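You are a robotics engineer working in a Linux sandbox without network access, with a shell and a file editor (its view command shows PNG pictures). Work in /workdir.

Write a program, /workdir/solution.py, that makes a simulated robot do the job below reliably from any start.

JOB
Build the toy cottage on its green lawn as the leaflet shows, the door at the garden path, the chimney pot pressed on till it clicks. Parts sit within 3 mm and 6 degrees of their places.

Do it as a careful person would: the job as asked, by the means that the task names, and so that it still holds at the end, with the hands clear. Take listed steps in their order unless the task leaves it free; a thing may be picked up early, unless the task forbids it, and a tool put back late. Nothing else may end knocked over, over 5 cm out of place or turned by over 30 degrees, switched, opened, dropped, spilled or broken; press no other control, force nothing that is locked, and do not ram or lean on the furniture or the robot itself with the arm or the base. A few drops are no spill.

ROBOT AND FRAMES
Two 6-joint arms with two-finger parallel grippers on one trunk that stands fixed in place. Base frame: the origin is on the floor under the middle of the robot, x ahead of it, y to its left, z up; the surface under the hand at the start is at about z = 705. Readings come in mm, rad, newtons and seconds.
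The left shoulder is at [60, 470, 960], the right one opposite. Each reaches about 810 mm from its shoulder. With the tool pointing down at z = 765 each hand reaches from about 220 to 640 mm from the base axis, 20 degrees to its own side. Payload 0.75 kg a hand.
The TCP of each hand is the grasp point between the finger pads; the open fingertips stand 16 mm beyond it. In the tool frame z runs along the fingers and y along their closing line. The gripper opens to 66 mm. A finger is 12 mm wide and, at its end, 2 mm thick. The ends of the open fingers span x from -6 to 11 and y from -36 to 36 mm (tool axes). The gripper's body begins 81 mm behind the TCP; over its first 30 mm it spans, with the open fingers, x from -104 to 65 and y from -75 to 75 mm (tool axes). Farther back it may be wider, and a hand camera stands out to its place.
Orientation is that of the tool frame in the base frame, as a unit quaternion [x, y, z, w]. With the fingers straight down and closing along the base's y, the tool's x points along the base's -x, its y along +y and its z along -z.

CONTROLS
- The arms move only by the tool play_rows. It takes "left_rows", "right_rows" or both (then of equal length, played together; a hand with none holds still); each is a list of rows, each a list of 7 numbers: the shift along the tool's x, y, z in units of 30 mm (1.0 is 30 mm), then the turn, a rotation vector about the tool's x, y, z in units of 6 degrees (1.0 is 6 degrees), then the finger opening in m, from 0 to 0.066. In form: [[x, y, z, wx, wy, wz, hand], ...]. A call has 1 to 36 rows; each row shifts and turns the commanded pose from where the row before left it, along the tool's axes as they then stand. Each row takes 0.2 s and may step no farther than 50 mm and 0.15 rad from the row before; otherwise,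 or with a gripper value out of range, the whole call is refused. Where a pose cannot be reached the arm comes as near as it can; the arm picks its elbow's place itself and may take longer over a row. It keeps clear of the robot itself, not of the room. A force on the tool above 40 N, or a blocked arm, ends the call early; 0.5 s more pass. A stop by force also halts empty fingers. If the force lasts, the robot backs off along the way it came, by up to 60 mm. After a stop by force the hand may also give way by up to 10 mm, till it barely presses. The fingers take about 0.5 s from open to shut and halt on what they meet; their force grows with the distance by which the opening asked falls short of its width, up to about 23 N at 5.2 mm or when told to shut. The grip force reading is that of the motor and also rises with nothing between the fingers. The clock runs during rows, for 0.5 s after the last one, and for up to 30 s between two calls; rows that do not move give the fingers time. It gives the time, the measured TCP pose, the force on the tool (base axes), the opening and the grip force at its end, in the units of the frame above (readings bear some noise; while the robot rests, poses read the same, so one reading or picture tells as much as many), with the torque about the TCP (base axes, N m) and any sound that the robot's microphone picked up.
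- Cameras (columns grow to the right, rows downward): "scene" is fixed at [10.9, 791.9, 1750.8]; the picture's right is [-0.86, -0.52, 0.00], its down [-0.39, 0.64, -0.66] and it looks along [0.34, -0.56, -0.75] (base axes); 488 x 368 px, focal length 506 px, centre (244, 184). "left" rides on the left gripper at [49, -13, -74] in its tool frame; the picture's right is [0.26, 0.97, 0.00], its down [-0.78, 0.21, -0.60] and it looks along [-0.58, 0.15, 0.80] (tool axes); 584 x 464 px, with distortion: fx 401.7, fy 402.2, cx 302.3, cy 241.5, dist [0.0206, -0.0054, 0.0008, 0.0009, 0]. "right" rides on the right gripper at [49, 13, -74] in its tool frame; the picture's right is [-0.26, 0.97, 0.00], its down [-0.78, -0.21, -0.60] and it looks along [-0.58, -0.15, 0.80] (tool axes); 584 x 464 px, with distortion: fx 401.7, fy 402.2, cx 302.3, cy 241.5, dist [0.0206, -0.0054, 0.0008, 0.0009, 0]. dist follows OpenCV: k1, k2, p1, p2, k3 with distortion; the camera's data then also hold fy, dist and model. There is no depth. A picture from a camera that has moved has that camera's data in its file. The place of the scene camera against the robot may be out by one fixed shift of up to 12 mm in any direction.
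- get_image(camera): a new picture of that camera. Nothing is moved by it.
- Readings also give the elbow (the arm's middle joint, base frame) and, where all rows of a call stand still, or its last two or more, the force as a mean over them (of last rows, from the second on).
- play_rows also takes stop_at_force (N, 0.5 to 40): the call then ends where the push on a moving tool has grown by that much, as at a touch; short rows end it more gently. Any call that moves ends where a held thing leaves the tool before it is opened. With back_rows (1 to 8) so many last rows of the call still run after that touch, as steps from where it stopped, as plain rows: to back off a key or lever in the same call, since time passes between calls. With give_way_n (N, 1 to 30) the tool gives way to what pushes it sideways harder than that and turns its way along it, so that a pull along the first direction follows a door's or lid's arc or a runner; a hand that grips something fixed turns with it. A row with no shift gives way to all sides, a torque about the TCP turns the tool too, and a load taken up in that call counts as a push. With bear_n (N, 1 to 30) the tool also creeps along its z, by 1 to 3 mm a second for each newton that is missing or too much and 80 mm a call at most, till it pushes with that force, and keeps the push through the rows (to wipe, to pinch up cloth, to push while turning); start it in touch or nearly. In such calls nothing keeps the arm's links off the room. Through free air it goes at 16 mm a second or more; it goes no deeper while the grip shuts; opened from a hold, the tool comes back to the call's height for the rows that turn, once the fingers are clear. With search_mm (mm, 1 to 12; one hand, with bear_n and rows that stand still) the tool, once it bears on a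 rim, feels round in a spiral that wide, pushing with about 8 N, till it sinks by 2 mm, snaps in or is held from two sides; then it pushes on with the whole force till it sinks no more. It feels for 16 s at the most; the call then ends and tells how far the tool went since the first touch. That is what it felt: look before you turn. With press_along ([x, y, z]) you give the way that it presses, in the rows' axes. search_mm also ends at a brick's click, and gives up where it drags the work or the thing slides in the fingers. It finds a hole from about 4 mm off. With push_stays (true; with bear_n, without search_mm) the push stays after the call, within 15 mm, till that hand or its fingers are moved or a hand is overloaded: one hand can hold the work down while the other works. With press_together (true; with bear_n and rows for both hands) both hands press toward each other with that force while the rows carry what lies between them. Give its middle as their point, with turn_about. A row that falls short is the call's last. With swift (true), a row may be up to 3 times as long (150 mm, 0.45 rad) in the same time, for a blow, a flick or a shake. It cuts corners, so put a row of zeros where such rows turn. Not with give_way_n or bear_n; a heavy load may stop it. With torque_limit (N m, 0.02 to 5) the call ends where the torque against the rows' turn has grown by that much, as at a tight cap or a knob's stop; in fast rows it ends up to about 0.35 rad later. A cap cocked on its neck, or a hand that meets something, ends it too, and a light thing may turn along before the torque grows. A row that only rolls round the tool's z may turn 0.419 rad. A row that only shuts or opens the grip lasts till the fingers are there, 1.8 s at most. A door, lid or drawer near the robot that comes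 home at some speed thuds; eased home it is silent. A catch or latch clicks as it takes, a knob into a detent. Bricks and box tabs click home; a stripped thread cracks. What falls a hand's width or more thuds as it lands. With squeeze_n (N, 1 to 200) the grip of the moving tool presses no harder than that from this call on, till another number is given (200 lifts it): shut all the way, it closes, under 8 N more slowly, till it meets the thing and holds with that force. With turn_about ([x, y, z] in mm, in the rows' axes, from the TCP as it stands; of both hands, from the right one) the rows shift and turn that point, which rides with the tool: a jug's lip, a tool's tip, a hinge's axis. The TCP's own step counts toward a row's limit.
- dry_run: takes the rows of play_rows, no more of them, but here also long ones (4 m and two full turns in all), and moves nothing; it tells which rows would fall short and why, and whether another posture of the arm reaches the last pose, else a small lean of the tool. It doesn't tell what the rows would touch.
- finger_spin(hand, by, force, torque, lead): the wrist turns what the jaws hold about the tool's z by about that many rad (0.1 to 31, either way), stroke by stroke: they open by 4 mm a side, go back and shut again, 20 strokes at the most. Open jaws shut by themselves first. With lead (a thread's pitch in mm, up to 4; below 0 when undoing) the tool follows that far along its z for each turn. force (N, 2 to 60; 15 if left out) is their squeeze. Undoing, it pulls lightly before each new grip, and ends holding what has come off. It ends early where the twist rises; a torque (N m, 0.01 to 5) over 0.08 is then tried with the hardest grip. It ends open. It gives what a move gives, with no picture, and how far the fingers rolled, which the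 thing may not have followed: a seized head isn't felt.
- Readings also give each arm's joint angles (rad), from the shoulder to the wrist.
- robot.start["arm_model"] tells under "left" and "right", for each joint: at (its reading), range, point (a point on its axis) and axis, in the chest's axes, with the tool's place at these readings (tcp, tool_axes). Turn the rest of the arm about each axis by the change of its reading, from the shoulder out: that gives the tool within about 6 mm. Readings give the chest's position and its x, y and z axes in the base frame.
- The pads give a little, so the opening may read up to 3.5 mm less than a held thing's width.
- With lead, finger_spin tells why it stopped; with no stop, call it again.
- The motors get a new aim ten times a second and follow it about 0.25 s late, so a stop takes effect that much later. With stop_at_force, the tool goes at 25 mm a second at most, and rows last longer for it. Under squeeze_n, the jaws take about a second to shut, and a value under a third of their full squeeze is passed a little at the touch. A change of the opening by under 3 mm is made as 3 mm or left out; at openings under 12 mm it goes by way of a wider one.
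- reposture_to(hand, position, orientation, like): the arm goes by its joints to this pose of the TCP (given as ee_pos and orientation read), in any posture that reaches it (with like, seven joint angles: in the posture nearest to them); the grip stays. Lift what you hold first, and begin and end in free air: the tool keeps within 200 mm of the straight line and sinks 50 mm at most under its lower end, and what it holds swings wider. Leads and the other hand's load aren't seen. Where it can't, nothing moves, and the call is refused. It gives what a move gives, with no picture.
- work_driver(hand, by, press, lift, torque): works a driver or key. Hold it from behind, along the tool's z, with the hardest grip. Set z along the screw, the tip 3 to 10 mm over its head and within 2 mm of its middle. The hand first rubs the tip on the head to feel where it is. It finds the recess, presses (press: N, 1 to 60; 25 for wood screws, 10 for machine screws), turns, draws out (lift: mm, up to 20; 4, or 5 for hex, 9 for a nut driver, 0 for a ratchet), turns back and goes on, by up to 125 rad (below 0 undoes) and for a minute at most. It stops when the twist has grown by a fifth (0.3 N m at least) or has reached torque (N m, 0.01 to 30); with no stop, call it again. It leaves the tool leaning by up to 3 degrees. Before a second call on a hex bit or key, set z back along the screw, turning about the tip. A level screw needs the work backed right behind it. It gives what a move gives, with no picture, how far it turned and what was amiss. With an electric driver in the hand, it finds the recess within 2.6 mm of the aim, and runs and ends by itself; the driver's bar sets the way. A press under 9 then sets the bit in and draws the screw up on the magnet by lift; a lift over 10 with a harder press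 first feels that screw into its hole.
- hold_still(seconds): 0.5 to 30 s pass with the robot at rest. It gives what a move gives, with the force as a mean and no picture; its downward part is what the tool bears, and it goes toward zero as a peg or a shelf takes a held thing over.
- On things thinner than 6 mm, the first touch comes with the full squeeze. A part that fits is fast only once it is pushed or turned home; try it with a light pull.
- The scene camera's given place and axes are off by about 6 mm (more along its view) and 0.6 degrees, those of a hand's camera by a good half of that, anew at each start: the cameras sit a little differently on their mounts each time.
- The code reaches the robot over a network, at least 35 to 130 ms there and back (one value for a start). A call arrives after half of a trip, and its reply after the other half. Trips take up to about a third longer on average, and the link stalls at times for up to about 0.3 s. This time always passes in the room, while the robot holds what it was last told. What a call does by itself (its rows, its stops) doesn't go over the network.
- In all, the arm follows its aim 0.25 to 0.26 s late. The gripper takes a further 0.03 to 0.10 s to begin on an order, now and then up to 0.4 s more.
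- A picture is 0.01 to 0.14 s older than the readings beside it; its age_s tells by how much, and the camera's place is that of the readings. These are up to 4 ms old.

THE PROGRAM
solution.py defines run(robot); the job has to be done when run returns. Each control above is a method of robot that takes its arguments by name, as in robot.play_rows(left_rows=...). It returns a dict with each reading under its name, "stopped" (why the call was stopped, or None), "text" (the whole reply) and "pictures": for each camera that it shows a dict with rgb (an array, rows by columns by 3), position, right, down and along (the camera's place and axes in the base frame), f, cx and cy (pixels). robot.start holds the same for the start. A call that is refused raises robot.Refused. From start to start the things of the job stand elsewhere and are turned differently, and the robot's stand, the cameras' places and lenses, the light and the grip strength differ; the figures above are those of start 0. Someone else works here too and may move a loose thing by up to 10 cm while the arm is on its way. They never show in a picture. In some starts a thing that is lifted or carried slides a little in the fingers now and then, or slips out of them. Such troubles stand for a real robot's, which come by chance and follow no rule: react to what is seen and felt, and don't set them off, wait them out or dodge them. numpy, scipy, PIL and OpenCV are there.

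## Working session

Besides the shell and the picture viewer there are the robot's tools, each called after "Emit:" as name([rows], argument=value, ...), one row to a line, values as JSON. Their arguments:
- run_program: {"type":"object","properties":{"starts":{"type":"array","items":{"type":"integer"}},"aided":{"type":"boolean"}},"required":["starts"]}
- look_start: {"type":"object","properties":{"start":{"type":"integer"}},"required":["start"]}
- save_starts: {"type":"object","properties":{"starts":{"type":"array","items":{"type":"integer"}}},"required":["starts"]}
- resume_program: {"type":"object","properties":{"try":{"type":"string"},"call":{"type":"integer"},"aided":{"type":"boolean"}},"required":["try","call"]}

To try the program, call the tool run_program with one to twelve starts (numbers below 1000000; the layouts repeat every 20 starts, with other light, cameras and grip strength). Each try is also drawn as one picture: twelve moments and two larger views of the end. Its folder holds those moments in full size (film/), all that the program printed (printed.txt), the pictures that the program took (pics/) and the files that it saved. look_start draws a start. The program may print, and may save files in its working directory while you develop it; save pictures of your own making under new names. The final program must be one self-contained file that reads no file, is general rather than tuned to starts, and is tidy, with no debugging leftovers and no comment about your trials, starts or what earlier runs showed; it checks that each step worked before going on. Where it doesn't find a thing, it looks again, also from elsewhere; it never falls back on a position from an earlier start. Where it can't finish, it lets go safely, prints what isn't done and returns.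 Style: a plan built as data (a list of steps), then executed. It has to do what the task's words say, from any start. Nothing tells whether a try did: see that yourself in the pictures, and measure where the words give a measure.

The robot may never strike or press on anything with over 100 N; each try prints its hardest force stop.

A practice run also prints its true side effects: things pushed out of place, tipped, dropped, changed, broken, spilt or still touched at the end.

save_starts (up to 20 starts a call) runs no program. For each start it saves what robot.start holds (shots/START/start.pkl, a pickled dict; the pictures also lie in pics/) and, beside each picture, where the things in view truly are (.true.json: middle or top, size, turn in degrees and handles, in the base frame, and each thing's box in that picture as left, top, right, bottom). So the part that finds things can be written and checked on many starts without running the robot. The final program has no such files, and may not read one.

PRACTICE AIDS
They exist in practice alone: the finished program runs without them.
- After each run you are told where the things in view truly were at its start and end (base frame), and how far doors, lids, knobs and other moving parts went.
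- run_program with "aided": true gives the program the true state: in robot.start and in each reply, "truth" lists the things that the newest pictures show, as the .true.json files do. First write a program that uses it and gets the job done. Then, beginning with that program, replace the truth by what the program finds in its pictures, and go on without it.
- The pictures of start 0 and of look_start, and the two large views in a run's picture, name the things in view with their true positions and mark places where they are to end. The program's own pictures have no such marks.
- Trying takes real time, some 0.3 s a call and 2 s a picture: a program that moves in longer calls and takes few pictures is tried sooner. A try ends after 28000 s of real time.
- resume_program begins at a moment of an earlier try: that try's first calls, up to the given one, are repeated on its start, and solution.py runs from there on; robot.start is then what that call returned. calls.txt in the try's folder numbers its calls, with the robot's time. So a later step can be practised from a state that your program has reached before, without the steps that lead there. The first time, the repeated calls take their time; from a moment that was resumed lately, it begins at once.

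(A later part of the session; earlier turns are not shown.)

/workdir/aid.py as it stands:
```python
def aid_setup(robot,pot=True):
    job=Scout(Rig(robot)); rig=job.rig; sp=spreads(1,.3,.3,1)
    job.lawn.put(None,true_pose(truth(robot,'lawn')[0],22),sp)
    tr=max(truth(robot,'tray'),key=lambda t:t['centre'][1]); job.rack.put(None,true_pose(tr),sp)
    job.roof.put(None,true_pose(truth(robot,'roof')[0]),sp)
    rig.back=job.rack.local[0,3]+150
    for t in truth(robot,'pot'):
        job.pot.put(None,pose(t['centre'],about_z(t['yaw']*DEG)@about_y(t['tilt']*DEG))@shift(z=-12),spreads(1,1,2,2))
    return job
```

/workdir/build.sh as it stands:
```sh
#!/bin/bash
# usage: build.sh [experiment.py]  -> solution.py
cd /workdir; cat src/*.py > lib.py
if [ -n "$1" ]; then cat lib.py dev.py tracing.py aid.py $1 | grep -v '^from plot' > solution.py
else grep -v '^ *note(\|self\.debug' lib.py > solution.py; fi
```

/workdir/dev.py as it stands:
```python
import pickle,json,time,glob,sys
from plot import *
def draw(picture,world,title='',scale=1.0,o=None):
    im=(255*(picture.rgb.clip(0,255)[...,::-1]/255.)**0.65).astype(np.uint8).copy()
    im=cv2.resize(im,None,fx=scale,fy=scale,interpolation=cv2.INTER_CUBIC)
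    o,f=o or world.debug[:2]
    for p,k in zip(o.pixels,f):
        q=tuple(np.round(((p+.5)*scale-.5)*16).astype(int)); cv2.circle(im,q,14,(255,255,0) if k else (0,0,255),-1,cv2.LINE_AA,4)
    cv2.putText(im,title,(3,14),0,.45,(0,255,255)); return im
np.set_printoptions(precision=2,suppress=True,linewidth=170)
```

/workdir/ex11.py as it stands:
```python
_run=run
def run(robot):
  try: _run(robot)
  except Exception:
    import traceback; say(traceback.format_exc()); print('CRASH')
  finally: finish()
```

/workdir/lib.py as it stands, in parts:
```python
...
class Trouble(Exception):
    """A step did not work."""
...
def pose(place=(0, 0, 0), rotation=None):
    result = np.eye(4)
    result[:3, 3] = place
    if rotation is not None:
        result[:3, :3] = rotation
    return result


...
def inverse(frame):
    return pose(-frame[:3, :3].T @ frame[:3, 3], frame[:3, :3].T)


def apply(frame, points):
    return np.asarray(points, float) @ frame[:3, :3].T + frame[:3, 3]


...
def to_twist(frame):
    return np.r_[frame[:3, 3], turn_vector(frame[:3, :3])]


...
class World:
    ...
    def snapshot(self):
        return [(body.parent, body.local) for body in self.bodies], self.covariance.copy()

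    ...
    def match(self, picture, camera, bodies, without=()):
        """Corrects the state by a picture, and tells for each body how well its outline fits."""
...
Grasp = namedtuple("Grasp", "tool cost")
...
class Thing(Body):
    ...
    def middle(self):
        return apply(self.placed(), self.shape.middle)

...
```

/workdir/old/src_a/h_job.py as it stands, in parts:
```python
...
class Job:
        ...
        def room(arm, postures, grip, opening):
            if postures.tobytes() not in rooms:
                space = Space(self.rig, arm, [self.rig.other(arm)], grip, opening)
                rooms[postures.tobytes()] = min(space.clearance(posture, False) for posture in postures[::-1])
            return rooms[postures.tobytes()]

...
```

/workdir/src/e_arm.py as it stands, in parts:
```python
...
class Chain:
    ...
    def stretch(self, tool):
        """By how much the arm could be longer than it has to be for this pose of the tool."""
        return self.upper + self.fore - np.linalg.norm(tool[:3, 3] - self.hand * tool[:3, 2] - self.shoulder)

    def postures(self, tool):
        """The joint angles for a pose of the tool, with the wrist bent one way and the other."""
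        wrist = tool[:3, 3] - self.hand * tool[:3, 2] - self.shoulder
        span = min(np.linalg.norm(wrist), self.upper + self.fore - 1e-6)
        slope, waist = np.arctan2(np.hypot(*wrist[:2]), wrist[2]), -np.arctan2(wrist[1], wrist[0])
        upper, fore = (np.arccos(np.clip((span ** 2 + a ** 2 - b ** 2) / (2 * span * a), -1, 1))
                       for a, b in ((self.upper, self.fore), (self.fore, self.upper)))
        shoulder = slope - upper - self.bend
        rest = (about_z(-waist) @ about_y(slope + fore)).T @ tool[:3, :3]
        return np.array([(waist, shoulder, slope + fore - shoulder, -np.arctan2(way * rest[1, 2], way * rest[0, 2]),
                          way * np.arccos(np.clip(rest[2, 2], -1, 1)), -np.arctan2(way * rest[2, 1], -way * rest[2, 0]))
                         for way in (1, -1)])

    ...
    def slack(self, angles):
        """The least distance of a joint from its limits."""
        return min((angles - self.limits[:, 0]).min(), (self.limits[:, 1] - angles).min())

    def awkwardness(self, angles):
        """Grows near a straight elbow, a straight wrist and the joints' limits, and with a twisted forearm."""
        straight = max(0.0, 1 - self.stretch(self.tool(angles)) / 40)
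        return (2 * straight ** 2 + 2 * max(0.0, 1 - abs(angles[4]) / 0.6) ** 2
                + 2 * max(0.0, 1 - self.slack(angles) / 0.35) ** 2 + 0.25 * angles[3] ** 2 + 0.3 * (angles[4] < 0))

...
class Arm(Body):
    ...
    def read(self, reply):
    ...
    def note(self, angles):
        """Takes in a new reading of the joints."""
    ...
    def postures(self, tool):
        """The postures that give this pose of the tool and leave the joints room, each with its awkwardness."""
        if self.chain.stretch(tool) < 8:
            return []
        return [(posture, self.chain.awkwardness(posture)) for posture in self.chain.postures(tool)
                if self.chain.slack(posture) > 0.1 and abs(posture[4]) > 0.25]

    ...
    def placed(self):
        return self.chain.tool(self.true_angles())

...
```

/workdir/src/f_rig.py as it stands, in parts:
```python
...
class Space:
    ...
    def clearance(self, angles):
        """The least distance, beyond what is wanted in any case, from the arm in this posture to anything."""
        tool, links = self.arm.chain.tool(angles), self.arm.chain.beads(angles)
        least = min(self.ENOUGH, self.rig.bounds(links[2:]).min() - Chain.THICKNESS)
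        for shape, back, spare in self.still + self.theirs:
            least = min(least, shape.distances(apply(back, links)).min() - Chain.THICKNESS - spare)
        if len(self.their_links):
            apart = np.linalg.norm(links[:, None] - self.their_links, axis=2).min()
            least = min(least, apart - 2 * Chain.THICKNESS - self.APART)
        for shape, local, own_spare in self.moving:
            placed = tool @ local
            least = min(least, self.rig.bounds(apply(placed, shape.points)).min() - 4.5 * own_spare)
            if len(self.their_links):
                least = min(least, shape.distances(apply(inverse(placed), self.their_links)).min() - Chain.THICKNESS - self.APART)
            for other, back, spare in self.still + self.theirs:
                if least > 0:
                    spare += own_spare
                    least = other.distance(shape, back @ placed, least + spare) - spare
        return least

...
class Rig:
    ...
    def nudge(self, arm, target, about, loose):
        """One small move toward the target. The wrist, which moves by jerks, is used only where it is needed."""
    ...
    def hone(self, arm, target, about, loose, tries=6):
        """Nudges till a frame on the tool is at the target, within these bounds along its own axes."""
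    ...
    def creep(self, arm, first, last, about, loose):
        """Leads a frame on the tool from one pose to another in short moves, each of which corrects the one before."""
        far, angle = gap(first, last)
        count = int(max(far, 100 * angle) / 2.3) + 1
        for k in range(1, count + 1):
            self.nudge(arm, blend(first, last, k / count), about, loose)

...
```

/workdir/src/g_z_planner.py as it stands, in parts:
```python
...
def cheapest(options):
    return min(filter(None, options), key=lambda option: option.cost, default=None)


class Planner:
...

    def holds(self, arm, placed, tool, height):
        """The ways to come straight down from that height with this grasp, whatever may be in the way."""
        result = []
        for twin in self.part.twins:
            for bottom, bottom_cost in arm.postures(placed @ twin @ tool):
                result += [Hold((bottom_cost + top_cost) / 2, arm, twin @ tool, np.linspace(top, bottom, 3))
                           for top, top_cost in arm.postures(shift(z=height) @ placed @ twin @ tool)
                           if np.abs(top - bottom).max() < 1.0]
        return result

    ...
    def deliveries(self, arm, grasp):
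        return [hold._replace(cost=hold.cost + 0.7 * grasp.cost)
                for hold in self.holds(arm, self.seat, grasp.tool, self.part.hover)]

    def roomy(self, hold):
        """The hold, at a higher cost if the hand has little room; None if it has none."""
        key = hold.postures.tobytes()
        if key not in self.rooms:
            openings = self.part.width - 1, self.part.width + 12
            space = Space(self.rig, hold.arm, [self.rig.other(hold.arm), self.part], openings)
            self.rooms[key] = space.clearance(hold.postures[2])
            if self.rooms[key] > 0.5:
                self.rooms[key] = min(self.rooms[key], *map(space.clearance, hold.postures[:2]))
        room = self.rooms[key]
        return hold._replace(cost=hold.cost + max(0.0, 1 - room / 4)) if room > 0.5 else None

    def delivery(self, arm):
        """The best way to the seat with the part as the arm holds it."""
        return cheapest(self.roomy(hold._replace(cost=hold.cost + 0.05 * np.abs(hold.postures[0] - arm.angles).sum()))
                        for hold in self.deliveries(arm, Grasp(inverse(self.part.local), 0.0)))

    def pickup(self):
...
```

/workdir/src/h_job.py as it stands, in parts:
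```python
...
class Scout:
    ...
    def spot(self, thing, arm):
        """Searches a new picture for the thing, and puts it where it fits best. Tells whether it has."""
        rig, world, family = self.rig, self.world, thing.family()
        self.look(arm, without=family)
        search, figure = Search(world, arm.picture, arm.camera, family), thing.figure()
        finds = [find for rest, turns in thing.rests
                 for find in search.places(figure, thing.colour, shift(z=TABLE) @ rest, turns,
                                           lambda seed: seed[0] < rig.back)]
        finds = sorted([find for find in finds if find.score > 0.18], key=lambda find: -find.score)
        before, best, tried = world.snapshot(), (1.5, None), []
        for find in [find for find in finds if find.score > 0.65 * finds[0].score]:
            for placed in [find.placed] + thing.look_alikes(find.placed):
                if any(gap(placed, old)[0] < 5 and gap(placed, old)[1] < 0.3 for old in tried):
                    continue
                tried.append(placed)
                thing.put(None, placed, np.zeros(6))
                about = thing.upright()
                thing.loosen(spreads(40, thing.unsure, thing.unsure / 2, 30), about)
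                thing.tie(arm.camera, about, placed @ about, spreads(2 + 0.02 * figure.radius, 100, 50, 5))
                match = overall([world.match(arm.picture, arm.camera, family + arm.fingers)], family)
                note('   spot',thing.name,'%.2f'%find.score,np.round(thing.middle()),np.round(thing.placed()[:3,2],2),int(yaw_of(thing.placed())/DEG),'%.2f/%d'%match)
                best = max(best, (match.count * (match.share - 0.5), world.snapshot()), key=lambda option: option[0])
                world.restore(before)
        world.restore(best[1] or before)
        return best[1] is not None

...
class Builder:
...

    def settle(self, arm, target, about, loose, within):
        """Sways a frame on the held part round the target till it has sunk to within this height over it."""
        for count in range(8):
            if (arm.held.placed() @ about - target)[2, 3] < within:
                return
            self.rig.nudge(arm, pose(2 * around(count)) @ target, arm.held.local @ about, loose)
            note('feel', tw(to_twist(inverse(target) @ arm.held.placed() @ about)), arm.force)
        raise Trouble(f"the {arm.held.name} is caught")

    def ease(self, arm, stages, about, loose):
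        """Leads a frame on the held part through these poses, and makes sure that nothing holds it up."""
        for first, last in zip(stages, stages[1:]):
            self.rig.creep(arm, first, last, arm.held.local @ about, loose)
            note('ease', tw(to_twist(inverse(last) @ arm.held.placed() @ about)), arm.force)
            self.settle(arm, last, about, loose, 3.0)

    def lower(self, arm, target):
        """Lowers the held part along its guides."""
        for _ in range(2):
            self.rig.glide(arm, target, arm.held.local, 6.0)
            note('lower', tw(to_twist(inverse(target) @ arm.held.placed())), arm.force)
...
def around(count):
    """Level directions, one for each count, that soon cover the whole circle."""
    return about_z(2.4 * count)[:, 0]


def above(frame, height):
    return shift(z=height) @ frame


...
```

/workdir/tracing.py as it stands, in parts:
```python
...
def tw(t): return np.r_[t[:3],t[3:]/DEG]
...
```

```bash
cd /workdir && python3 - <<'E'
def sub(f,a,b):
    s=open(f).read(); assert s.count(a)==1,(f,a,s.count(a)); open(f,'w').write(s.replace(a,b))
f='src/e_arm.py'
sub(f,'''    def postures(self, tool):
        """The postures that give this pose of the tool and leave the joints room, each with its awkwardness."""
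        if self.chain.stretch(tool) < 8:
            return []
        return [(posture, self.chain.awkwardness(posture)) for posture in self.chain.postures(tool)
                if self.chain.slack(posture) > 0.1 and abs(posture[4]) > 0.25]
''','''    def postures(self, tool, care=1.0):
        """The postures that give this pose of the tool and leave the joints room, each with its awkwardness."""
        if self.chain.stretch(tool) < 8 * care:
            return []
        return [(posture, self.chain.awkwardness(posture)) for posture in self.chain.postures(tool)
                if self.chain.slack(posture) > 0.1 * care and abs(posture[4]) > 0.25 * care]
''')
f='src/g_z_planner.py'
sub(f,'def holds(self, arm, placed, tool, height):','def holds(self, arm, placed, tool, height, care=1.0):')
sub(f,'arm.postures(placed @ twin @ tool):','arm.postures(placed @ twin @ tool, care):')
sub(f,'@ placed @ twin @ tool)\n','@ placed @ twin @ tool, care)\n')
sub(f,'''    def roomy(self, hold):
        """The hold, at a higher cost if the hand has little room; None if it has none."""''','''    def roomy(self, hold, least=0.5):
        """The hold, at a higher cost if the hand has little room; None if it has less than the least."""''')
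sub(f,'if self.rooms[key] > 0.5:','if self.rooms[key] > least:')
sub(f,'if room > 0.5 else None','if room > least else None')
sub(f,'''        """The best way to the seat with the part as the arm holds it."""
        return cheapest(self.roomy(hold._replace(cost=hold.cost + 0.05 * np.abs(hold.postures[0] - arm.angles).sum()))
                        for hold in self.deliveries(arm, Grasp(inverse(self.part.local), 0.0)))
''','''        """The best way to the seat with the part as the arm holds it, which may use up some of the planned room."""
        holds = [hold._replace(cost=hold.cost + 0.05 * np.abs(hold.postures[0] - arm.angles).sum())
                 for hold in self.holds(arm, self.seat, inverse(self.part.local), self.part.hover, 0.5)]
        return cheapest(self.roomy(hold, -1.0) for hold in holds)
''')
sub('src/f_rig.py','                if least > 0:\n','                if least > -1:\n')
f='src/h_job.py'
s=open(f).read(); a=s.index('    def settle'); b=s.index('    def ease')
s=s[:a]+'''    def settle(self, arm, target, about, loose, within):
        """Gets a frame on the held part down to within this height over the target.

        While the part stands on an edge, it is swayed, and now and then lifted, lined up and lowered anew.
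        """
        rig, frame = self.rig, arm.held.local @ about
        for count in range(12):
            height = (arm.placed() @ frame - target)[2, 3]
            if height < within:
                return
            if count % 4 < 3:
                rig.nudge(arm, pose(2 * around(count)) @ target, frame, loose)
            else:
                rig.hone(arm, above(target, height + 2.5), frame, loose, 4)
                rig.creep(arm, above(target, height + 1.5), target, frame, loose)
            note('feel', tw(to_twist(inverse(target) @ arm.held.placed() @ about)), arm.force)
        if (arm.placed() @ frame - target)[2, 3] > within:
            raise Trouble(f"the {arm.held.name} is caught")

'''+s[b:]
open(f,'w').write(s)
sub(f,'''                best = max(best, (match.count * (match.share - 0.5), world.snapshot()), key=lambda option: option[0])
''','''                afloat = (thing.middle() - apply(placed, thing.shape.middle))[2] / max(thing.unsure, 3)
                best = max(best, (match.count * (match.share - 0.5) - afloat ** 2 / 2, world.snapshot()),
                           key=lambda option: option[0])
''')
E
grep -h '^   spot' runs/030*/trace.txt | awk '{print $2}' | sort | uniq -c; grep -h '^   spot \(rack\|lawn\)' runs/030*/trace.txt | tr -d '[]' | awk '{print $2,$6,$NF}' | head -24 | tr '\n' ';'; ./build.sh ex11.py && python3 -c "import solution"; rm -f trace.txt
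```

```text
     28 lawn
     80 pot
     21 rack
     26 roof
rack 716. 0.86/164;rack 716. 0.90/202;lawn 716. 0.99/176;lawn 716. 1.00/218;rack 716. 0.86/200;rack 716. 0.85/199;rack 716. 0.90/220;lawn 716. 0.99/142;lawn 716. 1.00/142;lawn 716. 1.00/227;lawn 716. 1.00/227;rack 716. 0.89/211;rack 716. 0.88/217;lawn 716. 0.99/173;lawn 716. 0.99/173;lawn 716. 1.00/226;rack 716. 0.93/196;rack 716. 0.87/224;lawn 716. 0.99/166;lawn 716. 1.00/166;lawn 716. 1.00/221;rack 716. 0.85/201;rack 716. 0.89/214;lawn 716. 0.99/169;
```

Emit:
run_program(starts=[113,114,116,117,118,119,129,133])

```text
start 113: the program ran to its end; ended at 407 s after 383 calls; force stops 0; side effects: none; picture: runs/036_start113/film.png
truly, at the start (base frame, mm): cottage lawn middle [444.0, -18.0, 716.0], turned 2.0 degrees; grooved corner post middle [360.0, 148.0, 760.0], turned -91.0 degrees; grooved corner post middle [412.0, 147.0, 760.0], turned -91.0 degrees; grooved corner post middle [464.0, 146.0, 760.0], turned -91.0 degrees; grooved corner post middle [516.0, 145.0, 760.0], turned -91.0 degrees; cottage blue window panel middle [468.0, 286.0, 748.0], turned -91.0 degrees; cottage short side panel middle [360.0, 288.0, 748.0], turned -91.0 degrees; cottage short side panel middle [522.0, 285.0, 748.0], turned -91.0 degrees; cottage yellow door panel middle [414.0, 287.0, 748.0], turned -91.0 degrees; cottage roof middle [384.0, -239.0, 752.0], turned 104.0 degrees; chimney pot middle [378.0, -483.0, 714.0], turned 116.0 degrees; wooden play tray middle [440.0, 242.0, 716.0], turned -91.0 degrees; wooden play tray middle [424.0, -279.0, 712.0], turned -91.0 degrees
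truly, at the end (base frame, mm): cottage lawn middle [444.0, -18.0, 716.0], turned 2.0 degrees; grooved corner post middle [500.0, -57.0, 760.0], turned -89.0 degrees; grooved corner post middle [390.0, -60.0, 760.0], turned 1.0 degrees; grooved corner post middle [388.0, 20.0, 760.0], turned -88.0 degrees; grooved corner post middle [498.0, 23.0, 760.0], turned -88.0 degrees; cottage blue window panel middle [443.0, 22.0, 765.0], turned -179.0 degrees; cottage short side panel middle [499.0, -16.0, 765.0], turned 92.0 degrees; cottage short side panel middle [389.0, -20.0, 765.0], turned -88.0 degrees; cottage yellow door panel middle [345.0, -86.0, 728.0], turned 117.0 degrees; cottage roof middle [384.0, -239.0, 752.0], turned 104.0 degrees; chimney pot middle [378.0, -483.0, 714.0], turned 116.0 degrees; wooden play tray middle [424.0, -279.0, 712.0], turned -91.0 degrees; wooden play tray middle [439.0, 241.0, 716.0], turned -91.0 degrees; middle birch drawer middle [431.0, -428.0, 591.0], slid to 0.0 (shut 0.0, open 304.0); green hexagon block middle [658.0, -449.0, 724.0], turned -39.0 degrees; blue cylinder block middle [658.0, -343.0, 724.0], turned -73.0 degrees
truly, parts that move: middle birch drawer slides from 0 (shut) to 304 (open) mm: 0 at the start, 0 to 0 on the way, 0 at the end; left birch drawer slides from 0 (shut) to 304 (open) mm: 0 at the start, 0 to 0 on the way, 0 at the end
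yellow panel: the yellow panel has not gone in
yellow panel: the yellow panel is not held as it has to be
yellow panel: no hand reaches both the yellow panel and its place
yellow panel: no hand reaches both the yellow panel and its place
yellow panel: no hand reaches both the yellow panel and its place
yellow panel: no hand reaches both the yellow panel and its place
yellow panel: no hand reaches both the yellow panel and its place
Gave up: no hand reaches both the yellow panel and its place.
Not done: slide in the door at the path; set the roof on; find the chimney pot; set the pot on the chimney; press the pot on till it clicks; check the cottage

start 114: the program ran to its end; ended at 561 s after 492 calls; force stops 0; side effects: none; picture: runs/036_start114/film.png
truly, at the start (base frame, mm): cottage lawn middle [353.0, -23.0, 716.0], turned -79.0 degrees; grooved corner post middle [299.0, 211.0, 760.0], turned -95.0 degrees; grooved corner post middle [351.0, 206.0, 760.0], turned -95.0 degrees; grooved corner post middle [403.0, 201.0, 760.0], turned -95.0 degrees; grooved corner post middle [454.0, 196.0, 760.0], turned -95.0 degrees; cottage blue window panel middle [417.0, 340.0, 748.0], turned -95.0 degrees; cottage short side panel middle [309.0, 350.0, 748.0], turned -95.0 degrees; cottage short side panel middle [471.0, 335.0, 748.0], turned -95.0 degrees; cottage yellow door panel middle [363.0, 345.0, 748.0], turned -95.0 degrees; cottage roof middle [425.0, -302.0, 752.0], turned -2.0 degrees; chimney pot middle [315.0, -350.0, 720.0], turned 99.0 degrees; wooden play tray middle [386.0, 298.0, 716.0], turned -95.0 degrees; leaflet middle [655.0, 121.0, 838.0], turned -92.0 degrees; left birch drawer middle [381.0, -6.0, 591.0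], slid to 0.0 (shut 0.0, open 304.0); wooden play tray middle [401.0, -301.0, 712.0], turned -89.0 degrees; blue stacking ring middle [585.0, -220.0, 714.0], turned -90.0 degrees
truly, at the end (base frame, mm): cottage lawn middle [353.0, -23.0, 716.0], turned -79.0 degrees; grooved corner post middle [325.0, -84.0, 761.0], turned 11.0 degrees; grooved corner post middle [304.0, 24.0, 761.0], turned -79.0 degrees; grooved corner post middle [382.0, 39.0, 761.0], turned -79.0 degrees; cottage short side panel middle [343.0, 31.0, 764.0], turned -169.0 degrees; cottage roof middle [354.0, -22.0, 843.0], turned 101.0 degrees; chimney pot middle [354.0, -22.0, 888.0], turned -29.0 degrees; wooden play tray middle [401.0, -301.0, 712.0], turned -89.0 degrees; wooden play tray middle [385.0, 299.0, 716.0], turned -95.0 degrees; green hexagon block middle [608.0, -449.0, 724.0], turned -39.0 degrees; blue cylinder block middle [608.0, -343.0, 724.0], turned -73.0 degrees; yellow triangle block middle [635.0, -393.0, 724.0], turned -56.0 degrees; red cube block middle [630.0, -290.0, 721.0], turned -90.0 degrees; middle birch drawer middle [381.0, -428.0, 591.0], slid to 0.0 (shut 0.0, open 304.0); blue stacking ring middle [585.0, -220.0, 714.0], turned -90.0 degrees; glockenspiel mallet middle [512.0, -620.0, 713.0], turned -90.0 degrees
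truly, parts that move: left birch drawer slides from 0 (shut) to 304 (open) mm: 0 at the start, 0 to 0 on the way, 0 at the end; top grey drawer slides from 0 (shut) to 296 (open) mm: 0 at the start, 0 to 0 on the way, 0 at the end; middle birch drawer slides from 0 (shut) to 304 (open) mm: 0 at the start, 0 to 0 on the way, 0 at the end
The cottage is built.

start 116: the program ran to its end; ended at 485 s after 450 calls; force stops 0; side effects: none; picture: runs/036_start116/film.png
truly, at the start (base frame, mm): cottage lawn middle [422.0, 45.0, 716.0], turned -179.0 degrees; grooved corner post middle [290.0, 251.0, 760.0], turned -100.0 degrees; grooved corner post middle [341.0, 242.0, 760.0], turned -100.0 degrees; grooved corner post middle [392.0, 232.0, 760.0], turned -100.0 degrees; grooved corner post middle [443.0, 223.0, 760.0], turned -100.0 degrees; cottage blue window panel middle [418.0, 370.0, 748.0], turned -100.0 degrees; cottage short side panel middle [312.0, 389.0, 748.0], turned -100.0 degrees; cottage short side panel middle [472.0, 360.0, 748.0], turned -100.0 degrees; cottage yellow door panel middle [365.0, 379.0, 748.0], turned -100.0 degrees; cottage roof middle [362.0, -209.0, 752.0], turned -33.0 degrees; wooden play tray middle [384.0, 330.0, 716.0], turned -100.0 degrees; wooden play tray middle [385.0, -250.0, 712.0], turned -90.0 degrees; leaflet middle [701.0, 201.0, 838.0], turned -99.0 degrees; left birch drawer middle [381.0, 44.0, 591.0], slid to 0.0 (shut 0.0, open 304.0); blue stacking ring middle [585.0, -170.0, 714.0], turned -90.0 degrees; top grey drawer middle [374.0, 486.0, 567.0], slid to 0.0 (shut 0.0, open 296.0)
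truly, at the end (base frame, mm): cottage lawn middle [422.0, 45.0, 716.0], turned -179.0 degrees; cottage roof middle [423.0, 44.0, 843.0], turned -179.0 degrees; chimney pot middle [423.0, 44.0, 888.0], turned -85.0 degrees; wooden play tray middle [383.0, 331.0, 716.0], turned -100.0 degrees; wooden play tray middle [385.0, -250.0, 712.0], turned -90.0 degrees; green hexagon block middle [608.0, -399.0, 724.0], turned -39.0 degrees; glockenspiel mallet middle [512.0, -570.0, 713.0], turned -90.0 degrees; blue cylinder block middle [608.0, -293.0, 724.0], turned -73.0 degrees; yellow triangle block middle [635.0, -343.0, 724.0], turned -56.0 degrees; middle birch drawer middle [381.0, -378.0, 591.0], slid to 0.0 (shut 0.0, open 304.0); toy glockenspiel middle [600.0, -570.0, 718.0], turned -90.0 degrees; red cube block middle [630.0, -240.0, 721.0], turned -90.0 degrees; blue stacking ring middle [585.0, -170.0, 714.0], turned -90.0 degrees
truly, parts that move: left birch drawer slides from 0 (shut) to 304 (open) mm: 0 at the start, 0 to 0 on the way, 0 at the end; top grey drawer slides from 0 (shut) to 296 (open) mm: 0 at the start, 0 to 0 on the way, 0 at the end; shape sorter lid turns from 0 (shut) to 115 (open) degrees: -0 at the start, -0 to -0 on the way, -0 at the end; middle birch drawer slides from 0 (shut) to 304 (open) mm: 0 at the start, 0 to 0 on the way, 0 at the end
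The cottage is built.

start 117: the program ran to its end; ended at 563 s after 523 calls; force stops 1, the hardest at 42 N; side effects: none; picture: runs/036_start117/film.png
truly, at the start (base frame, mm): cottage lawn middle [498.0, 21.0, 716.0], turned 20.0 degrees; grooved corner post middle [409.0, 245.0, 760.0], turned -93.0 degrees; grooved corner post middle [461.0, 242.0, 760.0], turned -93.0 degrees; grooved corner post middle [513.0, 240.0, 760.0], turned -93.0 degrees; grooved corner post middle [565.0, 237.0, 760.0], turned -93.0 degrees; cottage blue window panel middle [521.0, 380.0, 748.0], turned -93.0 degrees; cottage short side panel middle [413.0, 385.0, 748.0], turned -93.0 degrees; cottage short side panel middle [575.0, 377.0, 748.0], turned -93.0 degrees; cottage yellow door panel middle [467.0, 382.0, 748.0], turned -93.0 degrees; cottage roof middle [522.0, -257.0, 752.0], turned -78.0 degrees; chimney pot middle [398.0, -301.0, 720.0], turned 60.0 degrees; wooden play tray middle [492.0, 336.0, 716.0], turned -93.0 degrees; wooden play tray middle [501.0, -281.0, 712.0], turned -92.0 degrees; left birch drawer middle [481.0, 44.0, 591.0], slid to 0.0 (shut 0.0, open 304.0); leaflet middle [782.0, 172.0, 838.0], turned -84.0 degrees
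truly, at the end (base frame, mm): cottage lawn middle [498.0, 21.0, 716.0], turned 20.0 degrees; cottage roof middle [499.0, 21.0, 843.0], turned 21.0 degrees; chimney pot middle [499.0, 21.0, 888.0], turned -139.0 degrees; wooden play tray middle [490.0, 336.0, 716.0], turned -93.0 degrees; wooden play tray middle [502.0, -281.0, 712.0], turned -92.0 degrees
truly, parts that move: left birch drawer slides from 0 (shut) to 304 (open) mm: 0 at the start, 0 to 0 on the way, 0 at the end; top grey drawer slides from 0 (shut) to 296 (open) mm: 0 at the start, 0 to 0 on the way, 0 at the end
white panel: the right arm was stopped: stopped (right hand): the force on the tool passed its limit at 42 N (the readings are from after the stop); the commanded pose is now the measured one
The cottage is built.

start 118: the program ran to its end; ended at 465 s after 434 calls; force stops 0; side effects: none; picture: runs/036_start118/film.png
truly, at the start (base frame, mm): cottage lawn middle [343.0, 46.0, 716.0], turned 103.0 degrees; grooved corner post middle [308.0, 233.0, 760.0], turned -91.0 degrees; grooved corner post middle [360.0, 232.0, 760.0], turned -91.0 degrees; grooved corner post middle [412.0, 231.0, 760.0], turned -91.0 degrees; grooved corner post middle [464.0, 231.0, 760.0], turned -91.0 degrees; cottage blue window panel middle [414.0, 371.0, 748.0], turned -91.0 degrees; cottage short side panel middle [306.0, 373.0, 748.0], turned -91.0 degrees; cottage short side panel middle [468.0, 371.0, 748.0], turned -91.0 degrees; cottage yellow door panel middle [360.0, 372.0, 748.0], turned -91.0 degrees; cottage roof middle [368.0, -201.0, 752.0], turned -18.0 degrees; chimney pot middle [326.0, -352.0, 723.0], turned -93.0 degrees; wooden play tray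 middle [387.0, 327.0, 716.0], turned -91.0 degrees; leaflet middle [665.0, 199.0, 838.0], turned -85.0 degrees; top grey drawer middle [374.0, 486.0, 567.0], slid to 0.0 (shut 0.0, open 296.0); wooden play tray middle [391.0, -256.0, 712.0], turned -93.0 degrees
truly, at the end (base frame, mm): cottage lawn middle [343.0, 46.0, 716.0], turned 103.0 degrees; grooved corner post middle [317.0, -17.0, 761.0], turned -76.0 degrees; grooved corner post middle [292.0, 90.0, 761.0], turned -77.0 degrees; cottage blue window panel middle [304.0, 36.0, 764.0], turned -77.0 degrees; cottage roof middle [345.0, 45.0, 843.0], turned -77.0 degrees; chimney pot middle [345.0, 45.0, 888.0], turned 48.0 degrees; wooden play tray middle [386.0, 327.0, 716.0], turned -91.0 degrees; wooden play tray middle [391.0, -256.0, 712.0], turned -93.0 degrees; green hexagon block middle [608.0, -399.0, 724.0], turned -39.0 degrees; glockenspiel mallet middle [512.0, -570.0, 713.0], turned -90.0 degrees; blue cylinder block middle [608.0, -293.0, 724.0], turned -73.0 degrees; yellow triangle block middle [635.0, -343.0, 724.0], turned -56.0 degrees; middle birch drawer middle [381.0, -378.0, 591.0], slid to 0.0 (shut 0.0, open 304.0); toy glockenspiel middle [600.0, -570.0, 718.0], turned -90.0 degrees; leaflet middle [665.0, 199.0, 838.0], turned -85.0 degrees; red cube block middle [630.0, -240.0, 721.0], turned -90.0 degrees
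truly, parts that move: top grey drawer slides from 0 (shut) to 296 (open) mm: 0 at the start, 0 to 0 on the way, 0 at the end; left birch drawer slides from 0 (shut) to 304 (open) mm: 0 at the start, 0 to 0 on the way, 0 at the end; middle birch drawer slides from 0 (shut) to 304 (open) mm: 0 at the start, 0 to 0 on the way, 0 at the end
The cottage is built.

start 119: the program ran to its end; ended at 489 s after 482 calls; force stops 0; side effects: none; picture: runs/036_start119/film.png
truly, at the start (base frame, mm): cottage lawn middle [417.0, 46.0, 716.0], turned -90.0 degrees; grooved corner post middle [307.0, 235.0, 760.0], turned -90.0 degrees; grooved corner post middle [359.0, 235.0, 760.0], turned -90.0 degrees; grooved corner post middle [411.0, 235.0, 760.0], turned -90.0 degrees; grooved corner post middle [463.0, 235.0, 760.0], turned -90.0 degrees; cottage blue window panel middle [412.0, 375.0, 748.0], turned -90.0 degrees; cottage short side panel middle [304.0, 375.0, 748.0], turned -90.0 degrees; cottage short side panel middle [466.0, 375.0, 748.0], turned -90.0 degrees; cottage yellow door panel middle [358.0, 375.0, 748.0], turned -90.0 degrees; cottage roof middle [381.0, -278.0, 752.0], turned 156.0 degrees; chimney pot middle [318.0, -399.0, 720.0], turned 60.0 degrees; wooden play tray middle [385.0, 330.0, 716.0], turned -90.0 degrees; wooden play tray middle [395.0, -276.0, 712.0], turned -94.0 degrees; leaflet middle [686.0, 175.0, 838.0], turned -97.0 degrees; blue stacking ring middle [585.0, -170.0, 714.0], turned -90.0 degrees; left birch drawer middle [381.0, 44.0, 591.0], slid to 0.0 (shut 0.0, open 304.0)
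truly, at the end (base frame, mm): cottage lawn middle [417.0, 46.0, 716.0], turned -90.0 degrees; cottage roof middle [416.0, 46.0, 843.0], turned 90.0 degrees; chimney pot middle [416.0, 46.0, 888.0], turned -80.0 degrees; wooden play tray middle [385.0, 330.0, 716.0], turned -90.0 degrees; wooden play tray middle [395.0, -276.0, 712.0], turned -94.0 degrees; green hexagon block middle [608.0, -399.0, 724.0], turned -39.0 degrees; glockenspiel mallet middle [512.0, -570.0, 713.0], turned -90.0 degrees; blue cylinder block middle [608.0, -293.0, 724.0], turned -73.0 degrees; yellow triangle block middle [635.0, -343.0, 724.0], turned -56.0 degrees; middle birch drawer middle [381.0, -378.0, 591.0], slid to 0.0 (shut 0.0, open 304.0); toy glockenspiel middle [600.0, -570.0, 718.0], turned -90.0 degrees; red cube block middle [630.0, -240.0, 721.0], turned -90.0 degrees; blue stacking ring middle [585.0, -170.0, 714.0], turned -90.0 degrees
truly, parts that move: left birch drawer slides from 0 (shut) to 304 (open) mm: 0 at the start, 0 to 0 on the way, 0 at the end; top grey drawer slides from 0 (shut) to 296 (open) mm: 0 at the start, 0 to 0 on the way, 0 at the end; middle birch drawer slides from 0 (shut) to 304 (open) mm: 0 at the start, 0 to 0 on the way, 0 at the end
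The cottage is built.

start 129: the program ran to its end; ended at 617 s after 514 calls; force stops 0; side effects: none; picture: runs/036_start129/film.png
truly, at the start (base frame, mm): cottage lawn middle [520.0, -3.0, 716.0], turned -77.0 degrees; grooved corner post middle [417.0, 200.0, 760.0], turned -86.0 degrees; grooved corner post middle [469.0, 203.0, 760.0], turned -86.0 degrees; grooved corner post middle [521.0, 207.0, 760.0], turned -86.0 degrees; grooved corner post middle [573.0, 210.0, 760.0], turned -86.0 degrees; cottage blue window panel middle [513.0, 347.0, 748.0], turned -86.0 degrees; cottage short side panel middle [405.0, 340.0, 748.0], turned -86.0 degrees; cottage short side panel middle [566.0, 350.0, 748.0], turned -86.0 degrees; cottage yellow door panel middle [459.0, 343.0, 748.0], turned -86.0 degrees; cottage roof middle [438.0, -252.0, 752.0], turned 12.0 degrees; chimney pot middle [436.0, -489.0, 715.0], turned -118.0 degrees; wooden play tray middle [489.0, 300.0, 716.0], turned -86.0 degrees; wooden play tray middle [473.0, -297.0, 712.0], turned -87.0 degrees; left birch drawer middle [481.0, -6.0, 591.0], slid to 0.0 (shut 0.0, open 304.0); leaflet middle [805.0, 140.0, 838.0], turned -95.0 degrees
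truly, at the end (base frame, mm): cottage lawn middle [520.0, -3.0, 716.0], turned -77.0 degrees; cottage roof middle [520.0, -1.0, 843.0], turned 103.0 degrees; chimney pot middle [520.0, -1.0, 888.0], turned -127.0 degrees; wooden play tray middle [473.0, -297.0, 712.0], turned -87.0 degrees; wooden play tray middle [489.0, 300.0, 716.0], turned -86.0 degrees; middle birch drawer middle [481.0, -428.0, 591.0], slid to 0.0 (shut 0.0, open 304.0)
truly, parts that move: left birch drawer slides from 0 (shut) to 304 (open) mm: 0 at the start, 0 to 0 on the way, 0 at the end; middle birch drawer slides from 0 (shut) to 304 (open) mm: 0 at the start, 0 to 0 on the way, 0 at the end; top grey drawer slides from 0 (shut) to 296 (open) mm: 0 at the start, 0 to 0 on the way, 0 at the end
post: the left arm finds no free way
post: the left arm finds no free way
post: the left arm finds no free way
post: the left arm finds no free way
The cottage is built.

start 133: the program ran to its end; ended at 519 s after 498 calls; force stops 0; side effects: none; picture: runs/036_start133/film.png
truly, at the start (base frame, mm): cottage lawn middle [444.0, -18.0, 716.0], turned 2.0 degrees; grooved corner post middle [360.0, 148.0, 760.0], turned -91.0 degrees; grooved corner post middle [412.0, 147.0, 760.0], turned -91.0 degrees; grooved corner post middle [464.0, 146.0, 760.0], turned -91.0 degrees; grooved corner post middle [516.0, 145.0, 760.0], turned -91.0 degrees; cottage blue window panel middle [468.0, 286.0, 748.0], turned -91.0 degrees; cottage short side panel middle [360.0, 288.0, 748.0], turned -91.0 degrees; cottage short side panel middle [522.0, 285.0, 748.0], turned -91.0 degrees; cottage yellow door panel middle [414.0, 287.0, 748.0], turned -91.0 degrees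; cottage roof middle [384.0, -239.0, 752.0], turned 104.0 degrees; chimney pot middle [378.0, -483.0, 714.0], turned 116.0 degrees; wooden play tray middle [440.0, 242.0, 716.0], turned -91.0 degrees; wooden play tray middle [424.0, -279.0, 712.0], turned -91.0 degrees; blue stacking ring middle [635.0, -220.0, 714.0], turned -90.0 degrees; left birch drawer middle [431.0, -6.0, 591.0], slid to 0.0 (shut 0.0, open 304.0); leaflet middle [722.0, 146.0, 838.0], turned -98.0 degrees
truly, at the end (base frame, mm): cottage lawn middle [444.0, -18.0, 716.0], turned 2.0 degrees; cottage roof middle [443.0, -20.0, 843.0], turned -178.0 degrees; chimney pot middle [443.0, -20.0, 888.0], turned -109.0 degrees; wooden play tray middle [424.0, -279.0, 712.0], turned -91.0 degrees; wooden play tray middle [440.0, 242.0, 716.0], turned -91.0 degrees; middle birch drawer middle [431.0, -428.0, 591.0], slid to 0.0 (shut 0.0, open 304.0); green hexagon block middle [658.0, -449.0, 724.0], turned -39.0 degrees; blue cylinder block middle [658.0, -343.0, 724.0], turned -73.0 degrees
truly, parts that move: left birch drawer slides from 0 (shut) to 304 (open) mm: 0 at the start, 0 to 0 on the way, 0 at the end; middle birch drawer slides from 0 (shut) to 304 (open) mm: 0 at the start, 0 to 0 on the way, 0 at the end; top grey drawer slides from 0 (shut) to 296 (open) mm: 0 at the start, 0 to 0 on the way, 0 at the end
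roof: the right arm was stopped: stopped in row 8 (right hand): the held thing left the tool; the commanded pose is now the measured one
The cottage is built.
```

```bash
cd /workdir; f() { sed 's/ finger [^ ]*//g; s/ panel / /g' | cut -c1-150; }; echo == 113; sed -n '/===== slide in the door/,$p' runs/036_start113/trace.txt | f | head -48; echo == 117; grep -B7 -m1 -A3 'TROUBLE' runs/036_start117/trace.txt | f; echo == 129; grep -B6 -m1 -A14 'TROUBLE' runs/036_start129/trace.txt | f
```

```text
== 113
===== slide in the door at the path
pickup left 3.2 [  10.57   -0.     76.59 -169.14    0.     61.56]
  match d123 call 325 left yellow 0.94/52
  match d124 call 328 left yellow 0.92/73
gripped 3.8 [-0.15 -0.59 -0.06 -0.03  0.01 -0.05]
  match d125 call 333 left yellow 0.69/74
put left 1.7 [ -9.52  -0.05  76.3   -0.29 139.87   0.17]
vantage [-0.34  0.58  1.49 -0.69  1.21  1.67]
  match d126 call 339 left post 1.00/15 post 0.89/37 white 0.27/14 yellow 0.75/70 blue 1.00/15
  match d127 call 339 left post 1.00/15 post 0.89/37 yellow 0.75/70 blue 1.00/15
  match d128 call 340 right lawn 0.91/158 post 0.98/41 post 0.79/52 post 0.76/28 post 1.00/20 white 1.00/4 yellow 0.90/105 blue 0.00/7 white 1.00/6
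  match d129 call 342 left post 1.00/3 post 0.89/36 white 0.50/16 yellow 0.76/70 blue 1.00/15
  match d130 call 342 left post 1.00/3 post 0.89/36 white 0.50/16 yellow 0.76/70 blue 1.00/15
  match d131 call 343 right lawn 0.94/158 post 0.93/44 post 0.74/52 post 0.71/23 post 0.90/21 white 1.00/4 yellow 0.92/105 blue 0.00/3 white 1.00/3
align 0 [1.64 0.01 6.4  0.07 0.14 0.12]
  match d132 call 349 left post 1.00/14 post 0.92/37 white 0.82/16 yellow 0.76/70 blue 1.00/18
  match d133 call 349 left post 1.00/14 post 0.92/37 white 0.82/16 yellow 0.76/70 blue 1.00/18
  match d134 call 350 right lawn 0.93/158 post 0.96/47 post 0.74/49 post 0.90/19 post 0.64/18 yellow 0.92/105 blue 0.00/6 white 1.00/2
align 1 [0.06 1.15 1.68 0.13 0.13 0.29]
ease [ 0.83 -0.41 -0.86 -0.54 -0.37 -0.08] [-4.6  8.6  2.8]
ease [-1.33  0.02  0.07 -0.33 -0.02 -0.06] [ 4.3 -8.9 -6.3]
ease [-1.53  3.42  3.58  0.88  0.89 -0.49] [-4.8  7.4  4.2]
feel [-1.9   3.04  4.1   0.94  0.59 -0.39] [-2.  -1.2  6. ]
feel [ 3.15 -1.34 -0.26 -0.23  0.11 -0.17] [-5.2 10.8  4.4]
ease [ 1.67  2.66  4.12  0.85  0.56 -0.32] [-4.8  1.   7.1]
feel [ 1.13  3.11  4.02  0.9   0.59 -0.21] [-12.6  21.9   5. ]
feel [ 3.04 -1.3  -2.01 -0.1   0.14 -0.29] [-4.7  6.1  5. ]
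  match d135 call 366 left post 0.82/19 post 0.84/55 white 0.89/17 yellow 0.53/74 blue 0.96/22
  match d136 call 367 right lawn 0.94/158 post 0.63/44 post 0.78/48 post 0.40/5 post 1.00/9 yellow 0.88/100 blue 0.00/4 white 1.00/4
entered [-10.07  -0.87  73.5   -0.12  11.69  -0.34]
TROUBLE the yellow has not gone in
TROUBLE the yellow is not held as it has to be
  match d137 call 379 right lawn 0.86/130 post 0.75/31 post 0.91/21 post 0.83/4 post 0.76/28 white 1.00/24 blue 0.91/22 white 1.00/18 roof 0.97/101
  match d138 call 379 right yellow 0.64/49
   spot yellow 0.32 [346. -83. 714.] [0.83 0.56 0.  ] 123 0.64/49
  match d139 call 379 right yellow 0.64/49
   spot yellow 0.32 [346. -83. 714.] [-0.83 -0.56 -0.  ] -56 0.64/49
  match d140 call 379 right yellow 0.37/45
   spot yellow 0.32 [ 357. -125.  746.] [ 0. -0.  1.] 28 0.37/45
  match d141 call 379 right yellow 0.07/44
   spot yellow 0.25 [328. -59. 746.] [-0.01  0.    1.  ] 57 0.07/44
  match d142 call 379 right yellow 0.13/45
   spot yellow 0.23 [325. -65. 745.] [-0.  0.  1.] 54 0.13/45
  match d143 call 381 right lawn 0.73/128 post 0.98/61 post 0.91/22 white 0.95/36 roof 0.79/32
  match d144 call 381 right yellow 0.13/86
   spot yellow 0.37 [ 381. -108.  746.] [ 0.   -0.01  1.  ] 7 0.13/86
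  match d145 call 381 right yellow 0.05/96
   spot yellow 0.36 [ 363. -108.  747.] [-0.01 -0.01  1.  ] 6 0.05/96
== 117
  match d089 call 229 left white 0.84/66 yellow 1.00/39
  match d090 call 232 left white 0.87/76 yellow 1.00/37
gripped 3.8 [ 0.3   0.12  0.77  0.01  0.04 -0.08]
  match d091 call 238 left white 0.92/84 yellow 1.00/44
put left 0.3 [   5.09   -0.07   73.37    0.22 -163.95   -0.31]
vantage [-1.    0.27  2.03  0.82  0.36 -0.38]
  call 242 reposture_to stopped stopped (right hand): the force on the tool passed its limit at 42 N (the readings are from after the stop); the comma
TROUBLE the right arm was stopped: stopped (right hand): the force on the tool passed its limit at 42 N (the readings are from after the stop); the co
  call 243 reposture_to stopped None ['stops so far: 1, the hardest at 42 N']
  call 244 play_rows stopped None ['stops so far: 1, the hardest at 42 N']
put left 0.1 [   5.09   -0.07   73.37    0.22 -163.95   -0.31]
== 129
   spot lawn 0.40 [524.   1. 716.] [0. 0. 1.] -76 0.97/144
  match d014 call 12 left post 0.40/5 roof 1.00/23
  match d015 call 12 left lawn 1.00/245
   spot lawn 0.70 [524.  -2. 716.] [0. 0. 1.] -76 1.00/245
===== stand post 1 in a socket
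pickup left 3.4 [ -0.    -8.76  44.23 -98.86 -98.86 -44.01]
TROUBLE the left arm finds no free way
pickup left 3.4 [ -0.    -8.76  44.23 -98.86 -98.86 -44.01]
TROUBLE the left arm finds no free way
pickup left 3.4 [ -0.    -8.76  44.23 -98.86 -98.86 -44.01]
TROUBLE the left arm finds no free way
pickup left 3.4 [ -0.    -8.76  44.23 -98.86 -98.86 -44.01]
TROUBLE the left arm finds no free way
pickup left 3.4 [ -0.    -8.76  44.23 -98.86 -98.86 -44.01]
  match d016 call 17 left lawn 0.31/20 post 0.92/51 post 0.93/28 post 0.75/8 yellow 1.00/24
  match d017 call 17 left post 0.93/54 post 0.91/34 post 0.78/8 yellow 1.00/24
  match d018 call 20 left lawn 0.00/19 post 0.82/83 post 0.73/43 yellow 1.00/17
  match d019 call 20 left post 0.82/83 post 0.75/43 yellow 1.00/17
gripped 19.0 [ 0.45  1.33 -0.11 -0.18  0.12 -0.26]
  match d020 call 26 left lawn 0.00/9 post 0.74/89 post 0.87/30 post 0.25/3 yellow 1.00/22
  match d021 call 26 left post 0.74/89 post 0.83/30 post 0.00/3 yellow 1.00/22
```

```bash
cd /workdir && ls && wc -l src/*.py && cat build.sh
```

```text
aid.py
build.sh
camtrue.pkl
col_028.npy
dev.py
dm.py
ex1.py
ex10.py
ex11.py
ex12.py
ex13.py
ex14.py
ex15.py
ex16.py
ex2.py
ex3.py
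ex4.py
ex5.py
ex6.py
ex7.py
ex8.py
ex9.py
fake.py
fit.py
kin.py
layouts.pkl
lib.py
lib0.py
mont.py
old
pics
plot.py
replay.py
runs
rw.py
shapes0.py
shots
solution.py
src
start0
t1.py
t10.py
t11.py
t12.py
t13.py
t14.py
t15.py
t16.py
t17.py
t18.py
t19.py
t2.py
t20.py
t21.py
t22.py
t22a.txt
t22b.txt
t23.py
t24.py
t25.py
t26.py
t27.py
t3.py
t30.py
t31.py
t32.py
t33.py
t34.py
t35.py
t36.py
t37.py
t38.py
t39.py
t4.py
t40.py
t41.py
t42.py
t5.py
t50.py
t51.py
t52.py
t53.py
t53a.txt
t53b.txt
t54.py
t6.py
t60.py
t61.py
t62.py
t7.py
t70.py
t71.py
t8.py
t9.py
tr.sh
tracing.py
v
   205 src/a_geometry.py
   113 src/b_colour.py
   215 src/c_world.py
    82 src/c_z_search.py
    70 src/d_shapes.py
   216 src/e_arm.py
   285 src/f_rig.py
    92 src/g_parts.py
   114 src/g_z_planner.py
   572 src/h_job.py
    48 src/i_plan.py
  2012 total
#!/bin/bash
# usage: build.sh [experiment.py]  -> solution.py
cd /workdir; cat src/*.py > lib.py
if [ -n "$1" ]; then cat lib.py dev.py tracing.py aid.py $1 | grep -v '^from plot' > solution.py
else grep -v '^ *note(\|self\.debug' lib.py > solution.py; fi
```

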